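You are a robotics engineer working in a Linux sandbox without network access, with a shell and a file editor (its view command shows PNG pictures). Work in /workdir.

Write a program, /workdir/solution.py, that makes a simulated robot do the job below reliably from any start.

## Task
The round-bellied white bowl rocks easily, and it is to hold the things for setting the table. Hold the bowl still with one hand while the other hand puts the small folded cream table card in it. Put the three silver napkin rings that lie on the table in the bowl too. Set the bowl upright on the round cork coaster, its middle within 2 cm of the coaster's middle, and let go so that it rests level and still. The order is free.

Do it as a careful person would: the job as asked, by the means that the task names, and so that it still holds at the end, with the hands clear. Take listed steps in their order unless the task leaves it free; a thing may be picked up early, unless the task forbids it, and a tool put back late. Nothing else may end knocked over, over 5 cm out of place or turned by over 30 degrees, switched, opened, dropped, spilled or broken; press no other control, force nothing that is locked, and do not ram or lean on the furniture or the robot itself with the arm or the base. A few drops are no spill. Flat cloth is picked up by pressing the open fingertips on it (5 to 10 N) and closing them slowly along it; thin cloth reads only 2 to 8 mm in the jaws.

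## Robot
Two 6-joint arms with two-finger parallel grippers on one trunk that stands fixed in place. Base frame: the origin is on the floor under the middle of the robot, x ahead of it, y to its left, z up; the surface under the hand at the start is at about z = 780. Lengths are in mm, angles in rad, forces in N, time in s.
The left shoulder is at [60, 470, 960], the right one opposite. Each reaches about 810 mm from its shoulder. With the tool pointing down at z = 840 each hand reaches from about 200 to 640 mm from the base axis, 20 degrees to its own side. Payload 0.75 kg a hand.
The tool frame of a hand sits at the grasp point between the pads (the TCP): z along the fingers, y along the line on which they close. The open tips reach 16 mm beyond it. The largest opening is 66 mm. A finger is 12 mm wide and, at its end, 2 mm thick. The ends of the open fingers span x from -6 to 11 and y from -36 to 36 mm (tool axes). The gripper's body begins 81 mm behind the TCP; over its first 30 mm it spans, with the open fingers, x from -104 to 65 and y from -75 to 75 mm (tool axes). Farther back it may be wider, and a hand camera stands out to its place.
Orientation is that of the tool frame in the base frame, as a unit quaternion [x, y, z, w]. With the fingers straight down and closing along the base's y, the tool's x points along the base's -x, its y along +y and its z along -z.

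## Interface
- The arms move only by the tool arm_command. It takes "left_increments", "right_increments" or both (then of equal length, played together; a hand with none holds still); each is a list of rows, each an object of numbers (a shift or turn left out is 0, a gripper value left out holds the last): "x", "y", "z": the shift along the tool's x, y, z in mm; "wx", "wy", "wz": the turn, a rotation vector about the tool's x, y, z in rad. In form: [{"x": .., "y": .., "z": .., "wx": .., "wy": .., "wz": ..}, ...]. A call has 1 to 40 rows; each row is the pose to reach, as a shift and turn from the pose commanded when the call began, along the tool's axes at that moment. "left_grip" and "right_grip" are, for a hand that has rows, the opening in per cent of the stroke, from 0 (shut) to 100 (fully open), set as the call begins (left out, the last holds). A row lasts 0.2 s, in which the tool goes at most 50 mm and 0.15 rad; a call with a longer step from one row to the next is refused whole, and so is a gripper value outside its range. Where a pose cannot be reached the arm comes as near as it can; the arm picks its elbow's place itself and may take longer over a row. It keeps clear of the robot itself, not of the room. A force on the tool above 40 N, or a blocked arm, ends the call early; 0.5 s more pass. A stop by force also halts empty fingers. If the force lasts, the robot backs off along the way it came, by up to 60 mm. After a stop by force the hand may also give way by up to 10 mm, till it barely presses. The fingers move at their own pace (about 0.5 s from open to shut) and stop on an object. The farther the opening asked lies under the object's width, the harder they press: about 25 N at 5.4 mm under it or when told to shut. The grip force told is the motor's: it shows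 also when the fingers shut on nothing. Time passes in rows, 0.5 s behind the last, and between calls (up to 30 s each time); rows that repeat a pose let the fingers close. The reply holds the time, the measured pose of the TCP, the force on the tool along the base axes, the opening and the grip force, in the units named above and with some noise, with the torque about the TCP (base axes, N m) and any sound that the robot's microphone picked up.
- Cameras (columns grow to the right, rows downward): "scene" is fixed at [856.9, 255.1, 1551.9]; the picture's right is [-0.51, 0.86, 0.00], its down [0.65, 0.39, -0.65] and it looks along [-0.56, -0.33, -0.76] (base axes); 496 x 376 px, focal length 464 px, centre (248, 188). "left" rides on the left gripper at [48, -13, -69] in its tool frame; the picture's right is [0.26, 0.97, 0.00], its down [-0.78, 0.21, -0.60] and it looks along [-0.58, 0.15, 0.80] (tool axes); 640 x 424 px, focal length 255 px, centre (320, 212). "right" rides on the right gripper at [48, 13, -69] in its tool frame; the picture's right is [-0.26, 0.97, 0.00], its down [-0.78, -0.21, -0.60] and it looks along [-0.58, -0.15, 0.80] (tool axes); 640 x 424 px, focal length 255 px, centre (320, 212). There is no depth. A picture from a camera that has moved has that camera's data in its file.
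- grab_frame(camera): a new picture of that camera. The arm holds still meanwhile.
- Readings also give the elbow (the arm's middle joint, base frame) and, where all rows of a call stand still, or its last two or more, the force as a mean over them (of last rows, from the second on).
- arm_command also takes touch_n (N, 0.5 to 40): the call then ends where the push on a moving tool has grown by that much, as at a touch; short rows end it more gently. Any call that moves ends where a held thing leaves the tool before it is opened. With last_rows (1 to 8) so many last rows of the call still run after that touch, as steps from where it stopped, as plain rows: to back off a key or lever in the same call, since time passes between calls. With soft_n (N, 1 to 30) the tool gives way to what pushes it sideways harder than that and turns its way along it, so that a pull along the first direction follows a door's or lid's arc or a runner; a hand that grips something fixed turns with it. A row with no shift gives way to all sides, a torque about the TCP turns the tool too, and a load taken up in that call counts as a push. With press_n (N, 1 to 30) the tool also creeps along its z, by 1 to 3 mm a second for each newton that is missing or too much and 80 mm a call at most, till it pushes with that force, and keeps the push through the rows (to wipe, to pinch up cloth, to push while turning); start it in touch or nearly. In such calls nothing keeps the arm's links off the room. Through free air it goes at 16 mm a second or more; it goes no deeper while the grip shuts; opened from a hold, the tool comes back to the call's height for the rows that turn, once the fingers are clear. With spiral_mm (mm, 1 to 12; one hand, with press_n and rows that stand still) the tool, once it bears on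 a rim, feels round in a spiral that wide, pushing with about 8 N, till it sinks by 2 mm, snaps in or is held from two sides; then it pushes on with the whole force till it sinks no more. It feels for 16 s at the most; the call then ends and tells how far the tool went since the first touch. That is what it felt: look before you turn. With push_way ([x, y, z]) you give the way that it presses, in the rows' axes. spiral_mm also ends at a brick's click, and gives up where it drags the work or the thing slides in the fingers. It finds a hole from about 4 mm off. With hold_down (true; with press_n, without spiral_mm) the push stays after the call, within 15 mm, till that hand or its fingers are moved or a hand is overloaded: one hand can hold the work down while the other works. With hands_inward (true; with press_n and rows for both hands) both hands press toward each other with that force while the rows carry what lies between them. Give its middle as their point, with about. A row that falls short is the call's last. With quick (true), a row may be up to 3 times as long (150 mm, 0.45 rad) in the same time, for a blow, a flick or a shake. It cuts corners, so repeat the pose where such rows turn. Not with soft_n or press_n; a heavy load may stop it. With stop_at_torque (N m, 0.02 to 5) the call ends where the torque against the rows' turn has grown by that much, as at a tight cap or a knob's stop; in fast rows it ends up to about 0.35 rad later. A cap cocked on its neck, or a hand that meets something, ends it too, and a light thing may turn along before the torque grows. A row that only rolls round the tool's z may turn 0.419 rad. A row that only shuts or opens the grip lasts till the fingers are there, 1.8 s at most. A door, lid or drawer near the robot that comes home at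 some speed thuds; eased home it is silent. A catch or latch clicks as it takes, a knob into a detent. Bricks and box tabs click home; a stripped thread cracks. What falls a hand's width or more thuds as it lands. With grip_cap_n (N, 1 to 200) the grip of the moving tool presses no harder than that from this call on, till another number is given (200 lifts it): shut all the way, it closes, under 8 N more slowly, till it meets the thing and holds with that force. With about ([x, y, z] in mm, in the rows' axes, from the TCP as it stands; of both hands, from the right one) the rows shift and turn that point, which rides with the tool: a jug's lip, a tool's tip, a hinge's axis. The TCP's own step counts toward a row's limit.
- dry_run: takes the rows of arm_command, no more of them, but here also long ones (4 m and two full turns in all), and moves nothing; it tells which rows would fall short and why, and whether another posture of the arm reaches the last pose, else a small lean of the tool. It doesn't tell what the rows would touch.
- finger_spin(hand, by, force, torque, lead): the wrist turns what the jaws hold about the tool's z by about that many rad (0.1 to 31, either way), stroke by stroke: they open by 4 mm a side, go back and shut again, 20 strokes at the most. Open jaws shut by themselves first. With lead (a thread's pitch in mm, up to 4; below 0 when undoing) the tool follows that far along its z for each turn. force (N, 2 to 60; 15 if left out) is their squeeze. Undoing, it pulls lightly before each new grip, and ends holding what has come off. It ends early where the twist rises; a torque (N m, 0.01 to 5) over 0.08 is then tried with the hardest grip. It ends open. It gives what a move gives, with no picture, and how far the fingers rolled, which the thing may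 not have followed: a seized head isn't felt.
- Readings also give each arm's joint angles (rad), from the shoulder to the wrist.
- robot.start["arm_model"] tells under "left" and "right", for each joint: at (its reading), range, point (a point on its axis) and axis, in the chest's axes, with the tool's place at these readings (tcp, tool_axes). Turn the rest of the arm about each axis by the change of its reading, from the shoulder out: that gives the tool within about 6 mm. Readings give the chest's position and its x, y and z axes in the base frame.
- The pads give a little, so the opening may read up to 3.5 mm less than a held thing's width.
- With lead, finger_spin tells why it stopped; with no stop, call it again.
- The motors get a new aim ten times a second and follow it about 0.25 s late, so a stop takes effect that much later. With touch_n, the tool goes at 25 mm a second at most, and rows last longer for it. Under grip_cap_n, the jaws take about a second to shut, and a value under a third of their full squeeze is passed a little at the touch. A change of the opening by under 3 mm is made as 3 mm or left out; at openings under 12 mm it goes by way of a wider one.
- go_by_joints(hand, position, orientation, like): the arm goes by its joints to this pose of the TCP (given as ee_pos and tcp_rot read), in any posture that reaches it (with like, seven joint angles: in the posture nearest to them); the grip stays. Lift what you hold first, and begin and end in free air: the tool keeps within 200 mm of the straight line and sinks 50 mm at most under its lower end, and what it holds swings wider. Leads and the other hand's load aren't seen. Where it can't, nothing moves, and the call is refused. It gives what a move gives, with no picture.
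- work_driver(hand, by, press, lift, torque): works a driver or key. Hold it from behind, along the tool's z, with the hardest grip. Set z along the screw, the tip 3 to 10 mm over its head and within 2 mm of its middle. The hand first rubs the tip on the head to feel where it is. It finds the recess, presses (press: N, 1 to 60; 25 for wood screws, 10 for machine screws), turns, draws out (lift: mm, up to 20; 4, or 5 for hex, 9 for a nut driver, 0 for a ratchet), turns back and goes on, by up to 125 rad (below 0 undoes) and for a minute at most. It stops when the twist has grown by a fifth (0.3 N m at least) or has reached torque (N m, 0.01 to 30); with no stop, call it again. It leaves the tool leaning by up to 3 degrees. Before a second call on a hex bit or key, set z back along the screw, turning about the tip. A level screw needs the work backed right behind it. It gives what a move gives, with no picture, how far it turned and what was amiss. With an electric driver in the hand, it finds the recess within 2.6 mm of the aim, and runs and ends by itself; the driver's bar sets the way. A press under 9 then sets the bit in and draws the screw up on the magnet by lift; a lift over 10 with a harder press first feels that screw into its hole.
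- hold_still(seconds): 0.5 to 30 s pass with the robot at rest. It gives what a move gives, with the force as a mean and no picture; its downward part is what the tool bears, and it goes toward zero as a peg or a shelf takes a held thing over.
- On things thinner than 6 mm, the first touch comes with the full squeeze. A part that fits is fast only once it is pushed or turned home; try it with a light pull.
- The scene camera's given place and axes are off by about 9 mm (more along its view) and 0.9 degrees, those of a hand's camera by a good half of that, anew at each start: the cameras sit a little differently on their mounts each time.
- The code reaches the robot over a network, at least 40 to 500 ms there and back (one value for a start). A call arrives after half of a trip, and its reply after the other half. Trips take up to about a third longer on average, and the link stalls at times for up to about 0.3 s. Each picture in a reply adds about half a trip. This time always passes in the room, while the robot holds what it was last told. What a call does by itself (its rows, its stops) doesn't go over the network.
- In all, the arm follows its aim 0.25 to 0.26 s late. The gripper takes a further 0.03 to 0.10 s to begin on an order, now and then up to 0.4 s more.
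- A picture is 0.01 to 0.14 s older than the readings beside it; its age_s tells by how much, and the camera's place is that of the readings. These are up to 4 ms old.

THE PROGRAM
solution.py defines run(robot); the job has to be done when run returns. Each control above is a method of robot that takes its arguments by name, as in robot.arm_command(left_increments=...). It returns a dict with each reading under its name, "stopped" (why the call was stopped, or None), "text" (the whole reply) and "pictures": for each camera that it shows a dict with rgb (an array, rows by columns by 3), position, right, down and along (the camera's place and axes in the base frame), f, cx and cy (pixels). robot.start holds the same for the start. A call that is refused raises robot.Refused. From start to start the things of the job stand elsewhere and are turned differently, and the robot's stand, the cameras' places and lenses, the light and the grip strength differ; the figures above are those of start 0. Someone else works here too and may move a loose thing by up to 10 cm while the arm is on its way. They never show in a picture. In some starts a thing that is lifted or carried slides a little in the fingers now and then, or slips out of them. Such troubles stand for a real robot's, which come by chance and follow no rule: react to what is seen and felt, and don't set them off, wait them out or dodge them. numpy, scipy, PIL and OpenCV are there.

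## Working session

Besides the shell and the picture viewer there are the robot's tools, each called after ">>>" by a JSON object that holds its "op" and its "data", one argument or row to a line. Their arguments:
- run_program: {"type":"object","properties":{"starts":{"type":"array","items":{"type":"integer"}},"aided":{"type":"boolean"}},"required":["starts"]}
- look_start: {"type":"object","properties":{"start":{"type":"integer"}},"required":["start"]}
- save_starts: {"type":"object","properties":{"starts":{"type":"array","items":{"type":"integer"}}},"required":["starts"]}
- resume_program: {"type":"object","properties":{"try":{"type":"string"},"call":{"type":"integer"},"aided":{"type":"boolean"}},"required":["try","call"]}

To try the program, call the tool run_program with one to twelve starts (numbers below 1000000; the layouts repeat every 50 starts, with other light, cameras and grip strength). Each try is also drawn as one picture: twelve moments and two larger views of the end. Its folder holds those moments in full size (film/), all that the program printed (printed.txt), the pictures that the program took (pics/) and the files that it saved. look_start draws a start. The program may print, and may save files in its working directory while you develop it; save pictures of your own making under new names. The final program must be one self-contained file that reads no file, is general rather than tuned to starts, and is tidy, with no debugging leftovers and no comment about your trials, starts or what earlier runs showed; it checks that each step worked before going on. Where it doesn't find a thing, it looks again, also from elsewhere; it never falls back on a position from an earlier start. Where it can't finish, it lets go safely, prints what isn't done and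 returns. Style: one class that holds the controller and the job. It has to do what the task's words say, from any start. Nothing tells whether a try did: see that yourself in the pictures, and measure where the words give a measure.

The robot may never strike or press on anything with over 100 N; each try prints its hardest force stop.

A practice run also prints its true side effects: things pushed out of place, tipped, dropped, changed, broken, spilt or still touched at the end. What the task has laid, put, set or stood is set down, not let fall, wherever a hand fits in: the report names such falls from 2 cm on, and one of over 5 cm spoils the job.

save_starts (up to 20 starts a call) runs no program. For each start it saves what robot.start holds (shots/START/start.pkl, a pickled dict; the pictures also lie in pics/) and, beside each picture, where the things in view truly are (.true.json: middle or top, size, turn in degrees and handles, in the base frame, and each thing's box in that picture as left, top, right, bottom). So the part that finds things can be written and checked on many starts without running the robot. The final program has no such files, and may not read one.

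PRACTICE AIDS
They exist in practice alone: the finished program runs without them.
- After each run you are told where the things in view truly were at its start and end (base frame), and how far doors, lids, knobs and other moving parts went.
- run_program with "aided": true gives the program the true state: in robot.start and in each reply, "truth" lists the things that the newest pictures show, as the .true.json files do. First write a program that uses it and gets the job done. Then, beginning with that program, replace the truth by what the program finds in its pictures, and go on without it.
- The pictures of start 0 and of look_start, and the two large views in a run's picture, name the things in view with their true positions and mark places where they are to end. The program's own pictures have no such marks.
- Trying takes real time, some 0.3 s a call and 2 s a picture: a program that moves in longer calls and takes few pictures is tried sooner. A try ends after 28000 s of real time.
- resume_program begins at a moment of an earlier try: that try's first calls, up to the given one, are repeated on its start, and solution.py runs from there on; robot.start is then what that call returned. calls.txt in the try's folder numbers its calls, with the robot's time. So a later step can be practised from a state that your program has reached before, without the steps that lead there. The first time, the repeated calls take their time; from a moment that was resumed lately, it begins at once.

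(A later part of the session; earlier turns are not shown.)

```bash
cd /workdir && cat sol/a_head.py && cat sol/b_shapes.py
```

```text
"""Fill the white bowl with three napkin rings and the table card, and set it on the coaster.

Lengths are in mm and angles in rad. The scene camera tells roughly where things are; each grasp
and set-down is aimed by fitting the thing's outline in the picture of the hand that does it.
"""
from types import SimpleNamespace

import cv2
import numpy as np
from scipy.spatial.transform import Rotation

UP = np.array([0.0, 0.0, 1.0])
FLAT = np.array([1.0, 1.0, 0.0])
DEG = np.pi / 180
TABLE = 780.0
SHOULDER = {"left": np.array([60.0, 470.0, 960.0]), "right": np.array([60.0, -470.0, 960.0])}
ARM, WRIST = 606.0, 200.0  # from the shoulder to the wrist's centre when stretched, and on to the TCP
PAD_X, TIP_Z = 2.5, 16.0  # middle of the pads and end of the fingers, in the tool frame

# A thing's place is the middle of its foot.
RING_RADIUS, RING_HEIGHT = 23.0, 28.0
CARD_LENGTH, CARD_WIDTH, CARD_HEIGHT = 90.0, 46.0, 55.0
LEAVES = np.array([[0, 1, 2, 3], [0, 1, 4, 5]])  # of the card, as indices of its corners
BOWL_RADIUS, BOWL_HEIGHT = 75.0, 68.0
BOWL_PROFILE = (32, 0), (57, 20), (68, 40), (75, 68)  # radius and height
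COASTER_RADIUS, COASTER_HEIGHT = 50.0, 6.0
PLATFORM_EDGE, PLATFORM_TOP = 195.0, 855.0  # the robot's stand
DECOR_EDGE, DECOR_TOP = 640.0, 990.0  # tall things stand along the back of the table
TABLE_CORNERS = (205.0, -580.0), (700.0, 480.0)  # where things are looked for

EASY_REACH, FULL_REACH = 560.0, 588.0  # of the wrist, from the shoulder
ROLL_LIMIT = 2.4
LEAST_BEND = 0.28  # of the wrist, which can't pass through straight
SAG = 16.0  # how far a hand may hang under its command

# Per kind of thing: the grip's opening on the way in and to let go (per cent), what it reads when
# it holds (mm), and the lift for carrying.
HANDLING = {
    "ring": SimpleNamespace(wide=100, loose=80, holding=(36, 50), lift=35),
    "card": SimpleNamespace(wide=70, loose=55, holding=(9, 34), lift=35),
    "leaf": SimpleNamespace(wide=58, loose=35, holding=(-2, 28), lift=35),  # of a card that lies
    "bowl": SimpleNamespace(wide=55, loose=42, holding=(5, 17), lift=42),
}
# The least quality of a fit: in a search, and at the very place where the thing is expected.
CONVINCING = {"ring": 0.56, "card": 0.52, "bowl": 0.5, "coaster": 0.5}
PLAUSIBLE = {"ring": 0.45, "card": 0.38, "bowl": 0.3, "coaster": 0.45}
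# One ring stands on the bowl's floor; two lean on the opposite wall, which leaves a hollow for the
# card. Bearing from the held side of the bowl, the ring's middle, its inward lean and the slack in that.
RING_SLOTS = (SimpleNamespace(side=-90 * DEG, radius=11, height=25, lean=0.0, slack=19 * DEG),
              SimpleNamespace(side=40 * DEG, radius=35, height=45, lean=22 * DEG, slack=12 * DEG),
              SimpleNamespace(side=136 * DEG, radius=35, height=45, lean=22 * DEG, slack=12 * DEG))
# The card's way in under the holding hand, from the bowl's foot: towards that hand, across and up.
CARD_WAY = (-130, 50, 122), (-78, 15, 138), (-52, 0, 128), (-30, -12, 113), (-8, -12, 92), (0, -12, 76)


# ---------------------------------------------------------------- geometry

def turn(vector):
    return Rotation.from_rotvec(vector).as_matrix()


def turn_of(matrix):
    return Rotation.from_matrix(matrix).as_rotvec()


def heading(angle):
    return np.stack([np.cos(angle), np.sin(angle), 0.0 * angle], -1)


def bearing(vector):
    return np.arctan2(vector[..., 1], vector[..., 0])


def wrap(angle):
    return (angle + np.pi) % (2 * np.pi) - np.pi


def apart(a, b):
    """Distance between places as seen from above."""
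    return np.linalg.norm((np.asarray(a) - b)[..., :2], axis=-1)


def leaning(towards, angle):
    """The turn that leans an upright thing by angle towards a bearing."""
    return turn(angle * np.cross(UP, heading(towards)))


def pointing_down(yaw):
    """Tool axes with the fingers down; the hand's camera looks ahead along yaw."""
    return turn(np.multiply.outer(yaw, UP)) @ np.diag([-1.0, 1.0, -1.0])


def lean_and_yaw(axes):
    """Split tool axes into a level turn and the yaw of pointing_down."""
    across = np.cross(-UP, axes[..., 2])
    lean = across / np.sinc(np.arccos(np.clip(-axes[..., 2:, 2], -1, 1)) / np.pi)
    return lean, bearing(-(turn(-lean) @ axes)[..., 0])


def pitched(angle):
    """The turn, in its own axes, that points a tool further ahead."""
    return turn(np.multiply.outer(angle, [0.0, -1.0, 0.0]))


def pose(place, axes):
    """A place and axes as a 4 x 4 matrix, or a stack of them."""
    place, axes = np.asarray(place, float), np.asarray(axes, float)
    matrix = np.zeros(np.broadcast_shapes(place.shape[:-1], axes.shape[:-2]) + (4, 4))
    matrix[..., :3, 3], matrix[..., :3, :3], matrix[..., 3, 3] = place, axes, 1
    return matrix


def shifted(frame, by):
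    return pose(frame[..., :3, 3] + by, frame[..., :3, :3])


def backed(frame, by):
    """A tool pose drawn back along the fingers."""
    return shifted(frame, -by * frame[..., :3, 2])


def carried(frame, points):
    """Points given in a frame, or in each of a stack of frames, as seen from outside."""
    return np.asarray(points) @ np.swapaxes(frame[..., :3, :3], -1, -2) + frame[..., None, :3, 3]


def grid(xs, ys, zs):
    return np.stack(np.meshgrid(xs, ys, zs, indexing="ij"), -1).reshape(-1, 3).astype(float)


def patch(centre, reach, step, heights=(0,)):
    """Places on a grid round centre."""
    span = np.arange(-(reach // step), reach // step + 1) * step
    offsets = grid(span, span, heights)
    return centre + offsets[apart(offsets, 0) <= reach]


def circle(radius, height, count=72):
    """Points and tangents of a level circle."""
    angles = np.arange(count) * 2 * np.pi / count
    cos, sin, zero = np.cos(angles), np.sin(angles), np.zeros(count)
    return np.c_[radius * cos, radius * sin, zero + height], np.c_[-sin, cos, zero]




# ---------------------------------------------------------------- shapes

def make_thing(kind, place, yaw=0.0, lying=False):
    return SimpleNamespace(kind=kind, place=np.array(place, float), axes=turn(yaw * UP), lying=lying,
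                           sure=False)


def card_corners(lying):
    """The two ends of the fold, then the free corners of each leaf; the fold runs along x."""
    x, y = CARD_LENGTH / 2, CARD_WIDTH / 2
    corners = np.array([[-x, 0, CARD_HEIGHT], [x, 0, CARD_HEIGHT],
                        [x, y, 0], [-x, y, 0], [x, -y, 0], [-x, -y, 0]])
    if lying:
        corners = corners @ turn([np.pi / 2 + np.arctan2(y, CARD_HEIGHT), 0, 0]).T
        corners -= [0, corners[:, 1].min() / 2 + corners[:, 1].max() / 2, corners[:, 2].min()]
    return corners


def body(thing):
    """Points on a thing's surface, in its own frame."""
    if thing.kind == "card":
        corners = card_corners(thing.lying)
        return np.vstack([corners * [share, 1, 1] for share in (1, 0.5, 0)])
    profile = {"bowl": BOWL_PROFILE, "coaster": ((COASTER_RADIUS, 0), (COASTER_RADIUS, COASTER_HEIGHT)),
               "ring": ((RING_RADIUS, 0), (RING_RADIUS, RING_HEIGHT))}[thing.kind]
    points = np.vstack([circle(radius, height, 16)[0] for radius, height in profile])
    if thing.lying:
        points = (points - RING_HEIGHT / 2 * UP)[:, [2, 0, 1]] + RING_RADIUS * UP
    return points


def gap(thing, points):
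    """How far points are from the box or cylinder round a thing."""
    local, shape = (points - thing.place) @ thing.axes, body(thing)
    if thing.kind == "card" or thing.lying:
        beyond = abs(local) - abs(shape).max(0)
    else:
        beyond = np.stack([apart(local, 0) - apart(shape, 0).max(), local[..., 2] - shape[:, 2].max()], -1)
    return np.linalg.norm(np.maximum(beyond, 0), axis=-1)


def finger_points(opening, side):
    """Corners of a finger's cross-sections from its tip to the rail, in the tool frame."""
    return np.array([[x, side * (opening / 2 + y), TIP_Z - d] for d in (0, 15, 30, 45, 60, 86)
                     for x in (8.3 + 0.21 * d, -1.4 - 0.35 * d) for y in (0.07 * d, min(2.2 + 0.42 * d, 30))])


def hand_points(opening):
    """Points on a hand's surface, in the tool frame."""
    rail = grid([-33, 0, 33], np.arange(-75, 76, 25), [-70, -100])
    camera = grid([45, 66], [-32, 0, 32], [-62, -82])
    motor = grid([-104, -77, -50], [-22, 22], [-92, -140])
    wrist = grid([-35, 35], [-40, 40], [-160, -230])
    return np.vstack([finger_points(opening, -1), finger_points(opening, 1), rail, camera, motor, wrist])


def finger_outline(opening):
    """The edges of both fingertips as the hand's camera sees them, in the tool frame."""
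    points, tangents = [], []
    for side in (-1, 1):
        y = side * (opening / 2 + 0.1)
        for start, way, steps, sense in (
                ([8.34, y + 2.2 * side, 15.84], [0.208, 0.419 * side, -1], range(3, 31, 3), side),
                ([8.34, y, 15.84], [-1, 0, 0], (3, 5, 7), -side),
                ([-1.41, y, 15.84], [-0.349, 0.094 * side, -1], range(3, 31, 3), -side)):
            points += [start + step * np.array(way) for step in steps]
            tangents += [sense * np.array(way)] * len(steps)
    return np.array(points), np.array(tangents)


def moved(thing, place=None, axes=None):
    """A copy of a thing with another place or turn."""
    return SimpleNamespace(kind=thing.kind, lying=thing.lying, place=thing.place if place is None else place,
                           axes=thing.axes if axes is None else axes)


def handling(thing):
    return HANDLING["leaf" if thing.kind == "card" and thing.lying else thing.kind]


def frame_of(thing):
    return pose(thing.place, thing.axes)


def grips(thing):
    """The tool poses in which a thing can be taken, in its own frame, and what speaks against each."""
    if thing.kind == "bowl":
        sides = np.arange(-180, 180, 10) * DEG
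        axes = pointing_down(sides + np.pi / 2) @ turn([-14 * DEG, 0, 0])
        rim = (BOWL_RADIUS - 2) * heading(sides) + (BOWL_HEIGHT - 1) * UP
        return pose(rim - axes @ [PAD_X, 0, TIP_Z - 26], axes), np.zeros(len(sides))
    if thing.kind == "card" and thing.lying:  # by the faces of the leaf that stands up
        yaw, steeper = grid([0, 180], range(5, 46, 10), [0]).T[:2] * DEG
        fold, edge = card_corners(True)[[0, 3]] * [0, 1, 1]
        axes = turn(np.outer(steeper - 45 * DEG, [1, 0, 0])) @ pointing_down(yaw) @ pitched(20 * DEG)
        return pose(0.15 * fold + 0.85 * edge - 20 * heading(yaw), axes), (steeper + 0.05 * yaw) / DEG
    if thing.kind == "card":  # squarely across the fold, or the wedge slips out
        yaws = np.array([0, np.pi])
        return pose((CARD_HEIGHT - 12) * UP - 20 * heading(yaws), pointing_down(yaws) @ pitched(20 * DEG)), 0 * yaws
    yaws = (0, 180) if thing.lying else range(0, 360, 15)
    yaw, pitch, side = grid(yaws, range(0, 46, 5), (-8, 0, 8)).T * DEG
    axes = pointing_down(yaw) @ turn(np.c_[side, -pitch, 0 * yaw])
    return pose(21 * UP - axes @ [PAD_X, 0, TIP_Z - 7], axes), (0.2 * pitch + abs(side)) / DEG
```

```bash
cd /workdir && cat sol/c_vision.py
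```

```text
# ---------------------------------------------------------------- pictures

def make_view(picture):
    """A picture's camera with three channels: brightness, red over blue, and green tinge."""
    rgb = np.asarray(picture["rgb"], np.float32)
    red, green, blue = np.log(cv2.GaussianBlur(rgb, (0, 0), 0.7) + 10).transpose(2, 0, 1)
    tinge = cv2.GaussianBlur(green - 0.6 * red - 0.4 * blue, (0, 0), 1.0)
    return SimpleNamespace(
        place=np.array(picture["position"], float),
        axes=np.array([picture["right"], picture["down"], picture["along"]], float).T,
        focal=picture["f"], centre=np.array([picture["cx"], picture["cy"]]),
        pixels=np.dstack([(red + green + blue) / 3, red - blue, tinge,
                          cv2.dilate(rgb[..., 0], np.ones((3, 3))) < 252]).astype(np.float32))


def project(view, points):
    """Pixel positions of points, and the pixels per mm there."""
    local = (points - view.place) @ view.axes
    scale = view.focal / np.maximum(local[..., 2:], 1.0)
    return local[..., :2] * scale + view.centre, scale


def sample(view, uv):
    """The channels at pixel positions; NaN outside the picture and where it is masked."""
    flat = np.clip(uv, -9, 9999).astype(np.float32).reshape(-1, uv.shape[-2], 2)
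    parts = [cv2.remap(view.pixels, flat[i:i + 30000], None, cv2.INTER_LINEAR,
                       borderValue=(np.nan,) * 4) for i in range(0, len(flat), 30000)]
    values = np.concatenate(parts).reshape(uv.shape[:-1] + (4,))
    return SimpleNamespace(bright=values[..., 0], warm=values[..., 1], green=values[..., 2],
                           unclipped=values[..., 3])


def mask(view, points, margin=2):
    """Blank out the convex hull of points."""
    cover = np.zeros(view.pixels.shape[:2], np.uint8)
    uv = np.clip(project(view, points)[0], -9999, 9999)
    cv2.fillConvexPoly(cover, cv2.convexHull(uv.astype(np.int32)), 1)
    view.pixels[cv2.dilate(cover, np.ones((2 * margin + 1,) * 2, np.uint8)) > 0] = np.nan


def table_colour(view):
    """The channels' usual values on the bare table."""
    top = sample(view, project(view, grid(np.arange(270, 600, 8), np.arange(-440, 440, 8), [TABLE]))[0])
    wood = top.warm > np.nanpercentile(top.warm, 70) - 0.15
    clear = wood & (top.unclipped >= np.percentile(top.unclipped[wood], 95))
    return SimpleNamespace(bright=np.median(top.bright[wood]), warm=np.median(top.warm[clear]),
                           green=np.median(top.green[clear]))


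def trace(view, points, tangents):
    """An outline in the picture: pixel positions, outward normals and pixels per mm."""
    uv, scale = project(view, points)
    along = project(view, points + 0.5 * tangents)[0] - uv
    along /= np.linalg.norm(along, axis=-1, keepdims=True) + 1e-9
    return uv, along[..., ::-1] * [-1, 1], scale


# Each of these tells how well a pixel fits a thing's outline: 1 or more is a clear fit.

def finger_edge(view, uv, out, scale):
    return (sample(view, uv - 1.2 * out).bright - sample(view, uv + 1.2 * out).bright) / 0.4


def ring_edge(view, uv, out, scale):
    """The ring's polished lip is a thin colourless line between reflections of the table."""
    step = np.maximum(2.0, 1.7 * scale) * out
    inner, a, b, c, outer = (sample(view, uv + k * step) for k in (-1, -0.3, 0, 0.3, 1))
    return (np.minimum(inner.warm, outer.warm) - (a.warm + 2 * b.warm + c.warm) / 4) / 0.08


def far_ring_edge(view, uv, out, scale):
    """From afar a ring is a dark hole with a lighter lip."""
    inner, lip, outer = (sample(view, uv + k * scale * out) for k in (-7, 0, 12))
    dark = (np.minimum(lip.bright, outer.bright + 0.15) - inner.bright) / 0.25
    grey = (np.minimum(inner.warm, outer.warm + 0.03) - lip.warm) / 0.08
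    wood = (outer.green > view.table.green - 0.05) & (outer.bright > view.table.bright - 0.8)
    return (np.clip(dark, -1, 1) + np.clip(grey, -1, 1)) / 2 * wood


def bowl_edge(view, uv, out, scale):
    """The bowl's lip is white, and whiter than whatever lies behind it."""
    inner, outer = sample(view, uv - 1.5 * out), sample(view, uv + 1.5 * out)
    step = np.maximum(outer.warm - inner.warm, 0) + 0.5 * (inner.bright - outer.bright)
    return step / 0.2 * (inner.bright > view.table.bright - 0.6) * (inner.warm < view.table.warm - 0.1)


def coaster_edge(view, uv, out, scale):
    """Cork is more orange than the table all the way in, and speckled."""
    step = np.maximum(1.5, 1.5 * scale) * out
    inner, outer = ([sample(view, uv + side * k * step) for k in (1, 2, 3)] for side in (-1, 1))
    rise = np.min([pixel.warm for pixel in inner], 0) - np.max([pixel.warm for pixel in outer], 0)
    rise = 0.5 * rise + 0.5 * (inner[0].warm - outer[0].warm)
    return rise / 0.13 * (inner[1].green > view.table.green - 0.05) * (inner[1].warm > view.table.warm + 0.08)


def card_edge(view, uv, out, scale):
    """The card is a shade greener than the table, and its edges are sharp."""
    inner, outer = sample(view, uv - 1.7 * out), sample(view, uv + 1.7 * out)
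    behind = np.where(outer.unclipped > 0.5, outer.green, view.table.green)
    tinge = (inner.green - behind) / 0.04 * inner.unclipped
    sharp = (abs(inner.bright - outer.bright) + abs(inner.warm - outer.warm)) / 0.25
    return (0.7 * np.clip(tinge, 0, 2) + 0.5 * np.minimum(sharp, 1)) * like_paper(view, inner)


def like_paper(view, pixel):
    return ((pixel.green > view.table.green + 0.012) & (pixel.bright > view.table.bright - 0.8)
            & (pixel.warm < view.table.warm + 0.15))


def paper_near(view, places):
    """Whether there is any card colour at a card's height over each place."""
    core = places[:, None] + np.outer((25, 35, 45), UP)
    return like_paper(view, sample(view, project(view, core)[0])).any(1)


def card_outline(view, place, corners, count=8):
    """The parts of the card's edges that have card on one side only in this view."""
    leaves = project(view, place + corners)[0].astype(np.float32)[LEAVES]

    def covered(pixel):
        return any(cv2.pointPolygonTest(leaf, tuple(pixel.tolist()), False) > 0 for leaf in leaves)

    points, tangents = [], []
    for a, b in (0, 1), (1, 2), (2, 3), (3, 0), (1, 4), (4, 5), (5, 0):
        along = (corners[b] - corners[a]) / np.linalg.norm(corners[b] - corners[a])
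        line = corners[a] + np.linspace(0.1, 0.9, count)[:, None] * (corners[b] - corners[a])
        for point, pixel, out in zip(line, *trace(view, place + line, along)[:2]):
            side = covered(pixel - 2 * out) - covered(pixel + 2 * out)
            if side:
                points.append(point)
                tangents.append(side * along)
    return np.array(points).reshape(-1, 3), np.array(tangents).reshape(-1, 3)


def rate(view, outline, edge, places):
    """How much of an outline shows at each of the places (0 to 1)."""
    points, tangents = outline
    fits = edge(view, *trace(view, places[:, None] + points, tangents))
    seen = np.isfinite(fits).sum(1)
    return np.clip(np.nan_to_num(fits), 0, 1).sum(1) / np.maximum(seen, 0.5 * len(points))




def peaks(places, scores, count, spacing):
    """Indices of the best places, no two of them nearer than spacing."""
    scores, best = scores.copy(), []
    while len(best) < count and scores.max() > 0:
        best.append(scores.argmax())
        scores[apart(places, places[best[-1]]) < spacing] = 0
    return best


def refine(view, outline, edge, place, start, slack):
    """Shift and turn an outline from start onto the picture's edges; slack is its spread about place.

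    Gives the new place, the turn, the share of the outline seen and the share of that which fits.
    """
    points, tangents = outline
    middle = points.mean(0)
    change, slack = np.r_[start - place, 0, 0, 0], np.asarray(slack, float)

    def placed(by, local=points):
        return place + middle + by[:3] + (local - middle) @ turn(by[3:]).T

    for reach in (8, 6, 4, 3, 2):
        uv, out, scale = trace(view, placed(change), tangents @ turn(change[3:]).T)
        steps = np.arange(-reach, reach + 0.1, 0.5)
        fits = edge(view, uv[:, None] + steps[:, None] * out[:, None], out[:, None], scale[:, None])
        seen = np.isfinite(fits[:, len(steps) // 2])
        fits = np.nan_to_num(fits, nan=-1)
        best = fits.argmax(1)
        found = (fits.max(1) > 0.3) & (best > 0) & (best < len(steps) - 1)
        goals = uv + steps[best, None] * out
        for _ in range(3):
            now = project(view, placed(change))[0]
            errors = ((goals - now) * out).sum(1)
            slopes = np.stack([((project(view, placed(change + nudge))[0] - now) * out).sum(1) / nudge.sum()
                               for nudge in np.diag([0.1] * 3 + [0.001] * 3)], 1)
            weights = found / (1 + (errors / max(0.8, reach / 4)) ** 2) ** 2
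            change += np.linalg.solve(slopes.T @ (slopes * weights[:, None]) + np.diag(slack ** -2),
                                      slopes.T @ (weights * errors) - change / slack ** 2)
    good = np.clip(fits.max(1), 0, 1) * (found & (abs(errors) < 1.2))
    return SimpleNamespace(place=placed(change, np.zeros(3)), turn=turn(change[3:]), seen=seen.mean(),
                           quality=good.sum() / max(seen.sum(), 0.25 * len(seen)))


def outline_of(view, thing):
    """What to look for: a thing's outline about its place, and the test for its edge."""
    if thing.kind == "card":
        return card_outline(view, thing.place, card_corners(thing.lying) @ thing.axes.T), card_edge
    if thing.kind == "bowl":
        return circle(BOWL_RADIUS - 0.5, BOWL_HEIGHT - 1), bowl_edge
    if thing.kind == "coaster":
        points, tangents = circle(COASTER_RADIUS, 0, 48)
        points[points @ (view.place - thing.place) < 0, 2] = COASTER_HEIGHT
        return (points, tangents), coaster_edge
    points, tangents = circle(RING_RADIUS - 2, RING_HEIGHT, 48)
    return (points @ thing.axes.T, tangents @ thing.axes.T), ring_edge


def seek(view, thing, reach, spin=0.0, allowed=None):
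    """The best fit for a thing within reach of its place and spin of its turn, or None."""
    scale = project(view, thing.place + 30 * UP)[1][0]
    heights = (-18, -9, 0, 9, 18) if thing.kind == "bowl" and reach > 20 else (-8, 0, 8)
    places = patch(thing.place, reach, np.clip(1.6 / scale, 1.2, 3.0), heights)
    if allowed is not None:
        places = places[allowed(places)]
    if thing.kind == "card" and reach > 50 and len(places):
        places = places[paper_near(view, places)]
    if not len(places):
        return None
    turns = [turn(angle * UP) @ thing.axes for angle in np.linspace(-spin, spin, int(spin / (5 * DEG)) + 1)]
    scores = []
    for axes in turns:
        (points, tangents), edge = outline_of(view, moved(thing, axes=axes))
        scores.append(rate(view, (points[::2], tangents[::2]), edge, places))
    scores, fits = np.array(scores), []
    tilt = 0.02 if thing.kind == "ring" or reach < 20 else 0.05
    slack = [reach / 3] * 2 + [min(reach / 3, 12), tilt, tilt, 0.1 if spin else 0.001]
    for i in peaks(places, scores.max(0), 4, 8):
        guess = moved(thing, places[i], turns[scores[:, i].argmax()])
        fit = refine(view, *outline_of(view, guess), thing.place, guess.place, slack)
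        fit.axes = fit.turn @ guess.axes
        fits.append(fit)
    return max(fits, key=lambda fit: fit.quality * min(fit.seen + 0.3, 1), default=None)
```

```bash
cd /workdir && wc sol/*.py && sed -n 1,420p sol/d_job.py
```

```text
  144   843  5846 sol/a_head.py
  105   723  5120 sol/b_shapes.py
  226  1485 11388 sol/c_vision.py
  586  3403 30589 sol/d_job.py
 1061  6454 52943 total


# ---------------------------------------------------------------- the robot and the job

class BowlFiller:
    """Runs both arms and does the job. A step that doesn't work out raises RuntimeError."""

    def __init__(self, robot):
        self.robot, self.reading = robot, robot.start
        self.left, self.right = self.hands = [
            SimpleNamespace(name=name, shoulder=shoulder, aim=self.read(name), lean=np.zeros(3), rise=0.0,
                            mount=(np.zeros(3), np.eye(3)), load=None, grasp=None)
            for name, shoulder in SHOULDER.items()]
        self.bowl = self.coaster = self.card = self.station = None
        self.loose = []  # rings and card that are not in the bowl yet
        self.slots = list(RING_SLOTS)  # those still free
        self.setbacks = 0  # mishaps since the last step that worked
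        self.random = np.random.default_rng(0)

    # ------------------------------------------------------------ moving

    def read(self, name):
        return pose(self.reading[name + "_ee_pos"], Rotation.from_quat(self.reading[name + "_tcp_rot"]).as_matrix())

    def opening(self, hand):
        return self.reading[hand.name + "_opening"]

    def where(self, hand):
        """The hand's pose: its reading, put right by the lean and height that its camera has shown."""
        read = self.read(hand.name)
        return pose(read[:3, 3] + hand.rise * UP, turn(hand.lean) @ read[:3, :3])

    def roll(self, hand, frames):
        """How far tool poses are turned from the arm's own plane."""
        return wrap(lean_and_yaw(frames[..., :3, :3])[1] - bearing(frames[..., :3, 3] - hand.shoulder))

    def stretch(self, hand, frames):
        return np.linalg.norm(backed(frames, WRIST)[..., :3, 3] - hand.shoulder, axis=-1)

    def bend(self, hand, frames):
        """The sine of the angle by which the fingers point below the forearm."""
        wrist = backed(frames, WRIST)[..., :3, 3] - hand.shoulder
        slope = (np.arctan2(wrist[..., 2], apart(wrist, 0))
                 - np.arccos(np.minimum(self.stretch(hand, frames) / ARM, 1)))[..., None]
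        return (frames[..., :3, 2] * (np.sin(slope) * heading(bearing(wrist)) - np.cos(slope) * UP)).sum(-1)

    def way(self, hand, start, end, step=35.0, angle=0.1):
        """Poses from start to end that don't wind up the wrist."""
        ends = np.array([start, end])
        leans = lean_and_yaw(ends[:, :3, :3])[0]
        yaws = bearing(ends[:, :3, 3] - hand.shoulder) + self.roll(hand, ends)
        swing = np.hypot(np.linalg.norm(leans[1] - leans[0]), yaws[1] - yaws[0])
        count = int(max(np.linalg.norm(end[:3, 3] - start[:3, 3]) / step, swing / angle)) + 1
        places, leans, yaws = (np.linspace(a, b, count + 1)[1:] for a, b in (ends[:, :3, 3], leans, yaws))
        return pose(places, turn(leans) @ pointing_down(yaws))

    def command(self, hand, frames, grip=None, **options):
        """Send a hand through poses, given as its readings are, and check that all went well."""
        if grip is not None:
            options[hand.name + "_grip"] = grip
        for first in range(0, len(frames), 40):
            part = frames[first:first + 40]
            options[hand.name + "_increments"] = [
                dict(zip(("x", "y", "z", "wx", "wy", "wz"), map(float, (*step[:3, 3], *turn_of(step[:3, :3])))))
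                for step in np.linalg.inv(hand.aim) @ part]
            self.reading = self.robot.arm_command(**options)
            hand.aim = part[-1]
            trouble = self.reading["stopped"] or ("out of reach" if "out of reach" in self.reading["text"] else None)
            if trouble:
                hand.aim = self.read(hand.name)
            for each in self.hands:
                thing = each.load
                if thing is not None and (not self.holds(each) or each is hand and "left the tool" in str(trouble)):
                    thing.place = (self.where(each) @ np.linalg.inv(each.grasp))[:3, 3] * FLAT + TABLE * UP
                    thing.sure, each.load = False, None
                    raise RuntimeError(f"the {thing.kind} slipped out of the {each.name} hand")
            if trouble:
                raise RuntimeError(f"the {hand.name} hand stopped: {trouble}")

    def move(self, hand, goal, step=35.0, corrections=0, grip=None):
        """Go straight to a pose. Each correction adds what the soft arm trails its command by."""
        goal = pose(goal[:3, 3] - hand.rise * UP, turn(-hand.lean) @ goal[:3, :3])
        for attempt in range(max(corrections, 1)):
            aim, read = goal, self.read(hand.name)
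            if attempt and np.linalg.norm(read[:3, 3] - goal[:3, 3]) < 2.5:
                break
            if corrections:
                trail = np.clip(hand.aim[:3, 3] - read[:3, 3], -25, 25)
                aim = pose(goal[:3, 3] + trail, hand.aim[:3, :3] @ read[:3, :3].T @ goal[:3, :3])
            wrist = backed(aim, WRIST)[:3, 3] - hand.shoulder
            aim = shifted(aim, wrist * min((ARM - 9) / np.linalg.norm(wrist) - 1, 0))
            gently = hand.load is not None
            frames = self.way(hand, hand.aim, aim, min(step, 25) if gently else step, 0.08 if gently else 0.11)
            self.command(hand, np.concatenate([frames, frames[-1:]]), grip)

    def set_grip(self, hand, grip, force=200):
        self.command(hand, np.array([hand.aim] * 5), grip, grip_cap_n=force)

    def holds(self, hand):
        low, high = handling(hand.load).holding
        return low < self.opening(hand) < high

    # ------------------------------------------------------------ planning

    def obstacles(self, but=()):
        return [thing for thing in (self.bowl, self.coaster, *self.loose) if not any(thing is other for other in but)]

    def room(self, hand, frames, opening, but=()):
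        """The clearance of a hand and its load in each of the poses."""
        shape = hand_points(opening)
        points = carried(frames, shape)
        x, y, z = np.moveaxis(points, -1, 0)
        back = max([DECOR_EDGE] + [thing.place[0] + 45 for thing in self.loose])
        gaps = [z[:, shape[:, 2] < -20] - TABLE, np.maximum(x - PLATFORM_EDGE, z - PLATFORM_TOP),
                np.maximum(back - x, z - DECOR_TOP)]
        if hand.load is not None:
            points = np.hstack([points, carried(frames @ np.linalg.inv(hand.grasp), body(hand.load))])
        gaps += [gap(thing, points) for thing in self.obstacles([*but, hand.load])]
        return np.hstack(gaps).min(1)

    def strain(self, hand, frames, opening, but=()):
        """What speaks against each of the poses and the way into it; infinite where it can't be done."""
        stretch, roll = self.stretch(hand, frames), abs(self.roll(hand, frames))
        able = (stretch < FULL_REACH) & (roll < ROLL_LIMIT) & (self.bend(hand, frames) > LEAST_BEND)
        strain = np.full(len(frames), np.inf)
        if able.any():
            room = np.min([self.room(hand, backed(frames[able], by), opening, but) for by in (0, 35, 75)], 0)
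            strain[able] = np.where(room > 2, 2.0 * np.maximum(25 - room, 0), np.inf)
        strain += self.random.uniform(0, 6 * self.setbacks, len(frames))  # after a mishap, try another way
        return strain + 0.6 * np.maximum(stretch - EASY_REACH, 0) + 0.08 * roll / DEG

    def within_reach(self, hand, target, anchor, axes):
        """The pose that puts anchor (tool frame) on target, leaning no more than the reach demands."""
        outward = bearing(target - hand.shoulder)
        for angle in np.arange(0, 50, 2) * DEG:
            leant = leaning(outward, -angle) @ axes
            frame = pose(target - leant @ anchor, leant)
            if self.stretch(hand, frame) < EASY_REACH + 5:
                break
        return frame

    def at_height(self, hand, frame, height):
        """A pose lifted to a height, and drawn in as far as the reach demands."""
        frame = shifted(frame, (height - frame[2, 3]) * UP)
        inward = -heading(bearing(frame[:3, 3] - hand.shoulder))
        return shifted(frame, max(self.stretch(hand, frame) - FULL_REACH + 8, 0) * inward)

    def travel(self, hand, goal, grip=None):
        """Go up, across at the lowest clear height, and down to a pose."""
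        start = self.where(hand)
        needed = 10 if hand.load is not None else 25
        lowest = min(start[2, 3], goal[2, 3])
        for height in np.arange(lowest, 1060, 15):
            high = [self.at_height(hand, frame, max(height, frame[2, 3])) for frame in (start, goal)]
            frames = shifted(self.way(hand, *high, 15.0), -SAG * UP)
            if self.room(hand, frames, self.opening(hand) if grip is None else 66).min() > needed:
                break
        if high[0][2, 3] > start[2, 3] + 3:
            self.move(hand, high[0])
        self.move(hand, high[1], grip=grip)
        if high[1][2, 3] > goal[2, 3] + 3:
            self.move(hand, goal)

    def park(self, hand):
        place = np.array([290, 0.9 * hand.shoulder[1], 1000])
        if np.linalg.norm(self.where(hand)[:3, 3] - place) > 40:
            self.travel(hand, pose(place, pointing_down(bearing(place - hand.shoulder))))

    def make_way_for(self, hand):
        for other in self.hands:
            if other is not hand and other.load is None:
                self.park(other)

    # ------------------------------------------------------------ looking

    def picture(self, camera):
        return self.robot.grab_frame(camera=camera)["pictures"][camera]

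    def calibrate(self, hand):
        """Find how the camera really sits on the hand from where it sees the fingertips."""
        view, tool = make_view(self.picture(hand.name)), self.read(hand.name)
        outline = [part @ tool[:3, :3].T for part in finger_outline(self.opening(hand))]
        places = patch(tool[:3, 3], 14, 1, np.arange(-16, 17, 2))
        best = places[rate(view, outline, finger_edge, places).argmax()]
        fit = refine(view, outline, finger_edge, best, best, [6, 6, 6, 0.008, 0.008, 0.008])
        if fit.quality < 0.7:
            return False
        shift = tool[:3, 3] + fit.turn.T @ (view.place - fit.place) - view.place
        hand.mount = view.axes.T @ shift, view.axes.T @ fit.turn.T @ view.axes
        return True

    def hand_view(self, hand):
        """A picture from a hand, with its fingers and its load blanked out."""
        view, tool = make_view(self.picture(hand.name)), self.where(hand)
        view.place, view.axes = view.place + view.axes @ hand.mount[0] + hand.rise * UP, view.axes @ hand.mount[1]
        self.tilt_view(view, tool[:3, 3], hand.lean)
        for side in (-1, 1):
            mask(view, carried(tool, finger_points(self.opening(hand), side)))
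        view.table = table_colour(view)
        if hand.load is not None:
            for part in card_corners(hand.load.lying)[LEAVES] if hand.load is self.card else [body(hand.load)]:
                mask(view, carried(tool @ np.linalg.inv(hand.grasp), part), 4)
        return view

    @staticmethod
    def tilt_view(view, pivot, lean):
        view.place, view.axes = pivot + turn(lean) @ (view.place - pivot), turn(lean) @ view.axes

    def adopt(self, hand, view, thing, fit):
        """Take over a fit. Things stand level on the table, so any tilt or height in it is the hand's."""
        lean, tcp = np.cross(fit.axes[:, 2], UP), self.where(hand)[:3, 3]
        place = tcp + turn(lean) @ (fit.place - tcp)
        rise = thing.place[2] - place[2]
        self.tilt_view(view, tcp, lean)
        view.place = view.place + rise * UP
        hand.lean, hand.rise = hand.lean + lean, hand.rise + rise
        thing.place, thing.axes = place + rise * UP, turn(bearing(fit.axes[:, 0]) * UP)

    def spot(self, view, thing, reach, spin, least, guess=None):
        """A convincing fit of a thing near its place, not on top of another thing, or None."""
        others = [other for other in self.obstacles([thing, self.coaster, self.left.load]) if other.sure]

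        def allowed(places):
            free = [gap(other, places) > 10 for other in others if thing.kind != "coaster"]
            return np.all(free + [(places[:, :2] > TABLE_CORNERS[0]).all(1), (places[:, :2] < TABLE_CORNERS[1]).all(1)], 0)

        fit = seek(view, guess or thing, reach, spin, allowed)
        bar = (PLAUSIBLE if thing.sure and reach <= 40 else CONVINCING)[thing.kind]
        return fit if fit and fit.quality > bar and fit.seen > least else None

    def sight(self, hand, thing, reach):
        """Look whether a thing is within reach of where it should be, and note its exact place."""
        view = self.hand_view(hand)
        spin = 10 * DEG * (thing.kind == "card" or thing.lying)
        fit = self.spot(view, thing, reach, spin, 0.4 if thing.kind in ("ring", "card") else 0.18)
        if fit is not None:
            self.adopt(hand, view, thing, fit)
        return fit is not None

    def check(self, hand, thing, reach):
        if not self.sight(hand, thing, reach):
            thing.sure = False
            raise RuntimeError(f"the {thing.kind} is not where it was")

    def scene_places(self, kind, count):
        """Where the scene camera shows things of a kind, the likeliest first, with their scores."""
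        view = self.scene
        (x0, y0), (x1, y1) = TABLE_CORNERS
        step = 2.5 if kind == "ring" else 4
        places = grid(np.arange(x0, x1, step), np.arange(y0, y1, step), [TABLE])
        if kind in ("ring", "card"):
            places = places[apart(places, self.bowl.place) > BOWL_RADIUS + 15]
        if kind == "card":
            places = places[paper_near(view, places)]
            outlines = [card_outline(view, np.array([380, 80, TABLE]), card_corners(False) @ turn(yaw * UP).T, 5)
                        for yaw in np.arange(0, 180, 10) * DEG]
            scores = np.max([rate(view, outline, card_edge, places) for outline in outlines], 0)
        else:
            outline, edge = {"bowl": (circle(BOWL_RADIUS, BOWL_HEIGHT - 2, 48), bowl_edge),
                             "coaster": (circle(COASTER_RADIUS, COASTER_HEIGHT, 36), coaster_edge),
                             "ring": (circle(RING_RADIUS - 1.5, RING_HEIGHT, 20), far_ring_edge)}[kind]
            scores = rate(view, outline, edge, places)
        return [(places[i], scores[i]) for i in peaks(places, scores, count, 36 if kind == "ring" else 70)]

    def scene_view(self, picture=None):
        if picture is None:
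            for hand in self.hands:
                self.park(hand)
            picture = self.picture("scene")
        self.scene = make_view(picture)
        self.scene.table = table_colour(self.scene)

    def hand_for(self, place):
        return min(self.hands, key=lambda hand: apart(place, hand.shoulder))

    def look_round(self, thing, place, twist=0.0):
        """Search for a thing from above a place; other things in view are noted too."""
        hand = {"bowl": self.right, "coaster": self.right, "card": self.left}.get(thing.kind, self.hand_for(place))
        if apart(place, hand.shoulder) > 720 or hand.load is not None:
            hand = self.hand_for(place)
        self.make_way_for(hand)
        axes = pointing_down(bearing(place - hand.shoulder) + twist)
        self.travel(hand, self.within_reach(hand, place + 25 * UP, [-40, 0, 185], axes), grip=100)
        view = self.hand_view(hand)
        fits = []
        for lying in (False, True) if thing.kind == "card" else (False,):
            spin = np.pi * (1 if lying else 0.5 * (thing.kind == "card"))
            fit = self.spot(view, thing, 135, spin, 0.5, make_thing(thing.kind, place, 0.0, lying))
            if fit is not None:
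                fits.append((fit.quality - 0.05 * lying, lying, fit))
        if not fits:
            return False
        _, thing.lying, fit = max(fits, key=lambda entry: entry[0])
        self.adopt(hand, view, thing, fit)
        thing.sure = True
        for other in self.obstacles():
            if not other.sure and apart(other.place, place) < 200:
                fit = self.spot(view, other, 45, np.pi / 2 * (other.kind == "card"), 0.85)
                if fit is not None:
                    self.adopt(hand, view, other, fit)
                    other.sure = True
        return True

    def find(self, thing):
        """Look for a thing at its last place, then where the scene camera suggests, then all over."""
        last = thing.place
        if self.look_round(thing, last) or self.look_round(thing, last, 70 * DEG):
            return True
        self.scene_view()
        known = [other for other in self.obstacles([thing]) if other.sure]
        hints = [place for place, _ in self.scene_places(thing.kind, 5)
                 if all(apart(place, other.place) > 50 for other in known)]
        sweep = grid([320, 500], np.arange(-420, 421, 168), [TABLE])
        sweep = sweep[np.argsort(apart(sweep, last))]
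        return any(self.look_round(thing, place) for place in [*hints[:3], *sweep])

    def survey(self):
        """Find everything roughly in the scene camera's first picture."""
        self.scene_view(self.robot.start["pictures"]["scene"])
        self.bowl = make_thing("bowl", self.scene_places("bowl", 1)[0][0])
        self.coaster = make_thing("coaster", self.scene_places("coaster", 1)[0][0])
        self.card = make_thing("card", self.scene_places("card", 1)[0][0])
        self.loose = [make_thing("ring", place) for place, _ in self.scene_places("ring", 3)] + [self.card]

    # ------------------------------------------------------------ handling

    def ring_drop(self, hand, grasp):
        """The best free slot for a ring in this grasp: the slot, the tool's axes and the lean that is amiss."""
        pitch, options = np.arcsin(-grasp[2, 0]), []
        for slot in self.slots[:1] if len(self.slots) == len(RING_SLOTS) else self.slots:
            side = slot.side + bearing(self.bowl.axes[:, 0])
            inward = abs(wrap(side - bearing(self.bowl.place - hand.shoulder))) > 80 * DEG
            wanted = pitch - slot.lean if inward else pitch + slot.lean
            used = np.clip(wanted, 0, slot.lean)
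            options.append((slot, pointing_down(side + np.pi * inward) @ pitched(used), abs(wanted - used)))
        return min(options, key=lambda option: option[2])

    def best_grip(self, thing):
        """The hand, the pose in the thing's frame and the strain of the easiest way to take a thing."""
        frames, dislike = grips(thing)
        if thing is self.bowl and len(self.slots) < len(RING_SLOTS):  # keep away from the leaning rings
            sides = bearing(frames[:, :3, 3]) / DEG
            dislike = np.where((sides < 5) & (sides > -155), abs(sides), np.inf)
        options = []
        for hand in {"bowl": [self.right], "card": [self.left]}.get(thing.kind, self.hands):
            costs = dislike + self.strain(hand, frame_of(thing) @ frames, handling(thing).wide * 0.66, [thing])
            for i in np.flatnonzero(np.isfinite(costs)) if thing.kind == "ring" else ():
                slot, _, amiss = self.ring_drop(hand, frames[i])
                costs[i] += 0.5 * min(amiss, slot.slack) / DEG + 25 * (amiss > slot.slack)
            options.append((hand, frames[costs.argmin()], costs.min()))
        return min(options, key=lambda option: option[2])

    def take(self, thing):
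        """Close in on a thing, looking on the way, and grip it."""
        hand, grasp, strain = self.best_grip(thing)
        if not np.isfinite(strain):
            raise RuntimeError(f"no hand can get at the {thing.kind}")
        self.make_way_for(hand)
        self.travel(hand, backed(frame_of(thing) @ grasp, 115), grip=handling(thing).wide)
        self.move(hand, backed(frame_of(thing) @ grasp, 80))
        self.check(hand, thing, 35)
        self.move(hand, backed(frame_of(thing) @ grasp, 35), 15, 1)
        self.check(hand, thing, 15)
        self.move(hand, frame_of(thing) @ grasp, 10, 2)
        self.set_grip(hand, 0, 3 if thing.kind == "card" else 200)
        grasp = np.linalg.inv(frame_of(thing)) @ self.where(hand)
        if thing.kind != "bowl" and not thing.lying:  # the fingers have centred it
            grasp = shifted(grasp, -grasp[:3, 1] * (grasp[:3, 1] @ (grasp[:3, 3] - 25 * UP)))
        hand.load, hand.grasp = thing, grasp
        if not self.holds(hand):
            hand.load, thing.sure = None, False
            raise RuntimeError(f"the {hand.name} hand missed the {thing.kind}")
        return hand

    def lift(self, hand):
        self.move(hand, shifted(self.where(hand), handling(hand.load).lift * UP), 12)

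    def let_go(self, hand, retreat):
        thing, hand.load = hand.load, None
        self.set_grip(hand, handling(thing).loose)
        self.move(hand, shifted(self.where(hand), retreat), 15)

    def set_down(self, hand, frame):
        """Carry the load low to a frame on the table and rest it there, still holding."""
        thing, goal = hand.load, frame @ hand.grasp
        self.travel(hand, shifted(goal, handling(thing).lift * UP))
        self.move(hand, shifted(goal, 15 * UP), 10)
        self.move(hand, shifted(goal, -2 * UP), 6, 2)
        thing.place, thing.axes = frame[:3, 3], frame[:3, :3]

    def withdraw(self, hand):
        self.let_go(hand, -95 * self.where(hand)[:3, 2])

    # ------------------------------------------------------------ the job

    def in_the_way(self, thing, station):
        """Whether a thing hinders the bowl on its way to a station, or the hands at work there."""
        track = np.linspace(self.bowl.place, station, 12)
        if gap(thing, track).min() < BOWL_RADIUS + (22 if thing.kind == "ring" else 28):
            return True
        return thing.kind == "card" and (thing.place[1] < station[1] + 100 or apart(thing.place, station) < 135)

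    def choose_station(self):
        """Where the bowl is filled: in easy reach of both hands, with the least to clear away."""
        places = [place for place in [self.bowl.place, *grid(range(350, 401, 10), range(-70, 31, 10), [TABLE])]
                  if 530 < apart(place, self.left.shoulder) < 600 and 340 < place[0] < 405 and place[1] < 31]

        def effort(place):
            clearing = sum((2 if thing.kind == "card" else 1) * self.in_the_way(thing, place) for thing in self.loose)
            return (clearing + 10 * (apart(place, self.coaster.place) < 100) + (place is not self.bowl.place)
                    + apart(place, [360, -15, TABLE]) / 200)

        return min(places, key=effort)

    def put_aside(self, hand):
        """Set a ring or the card down on the nearest free place in easy reach."""
        thing, here = hand.load, self.where(hand)[:3, 3]
        places = grid(range(320, 561, 15), range(-260, 341, 15), [TABLE])
        yaws = bearing(places - hand.shoulder) - lean_and_yaw(hand.grasp[:3, :3])[1]
        frames = pose(places, turn(np.outer(yaws, UP)))
```

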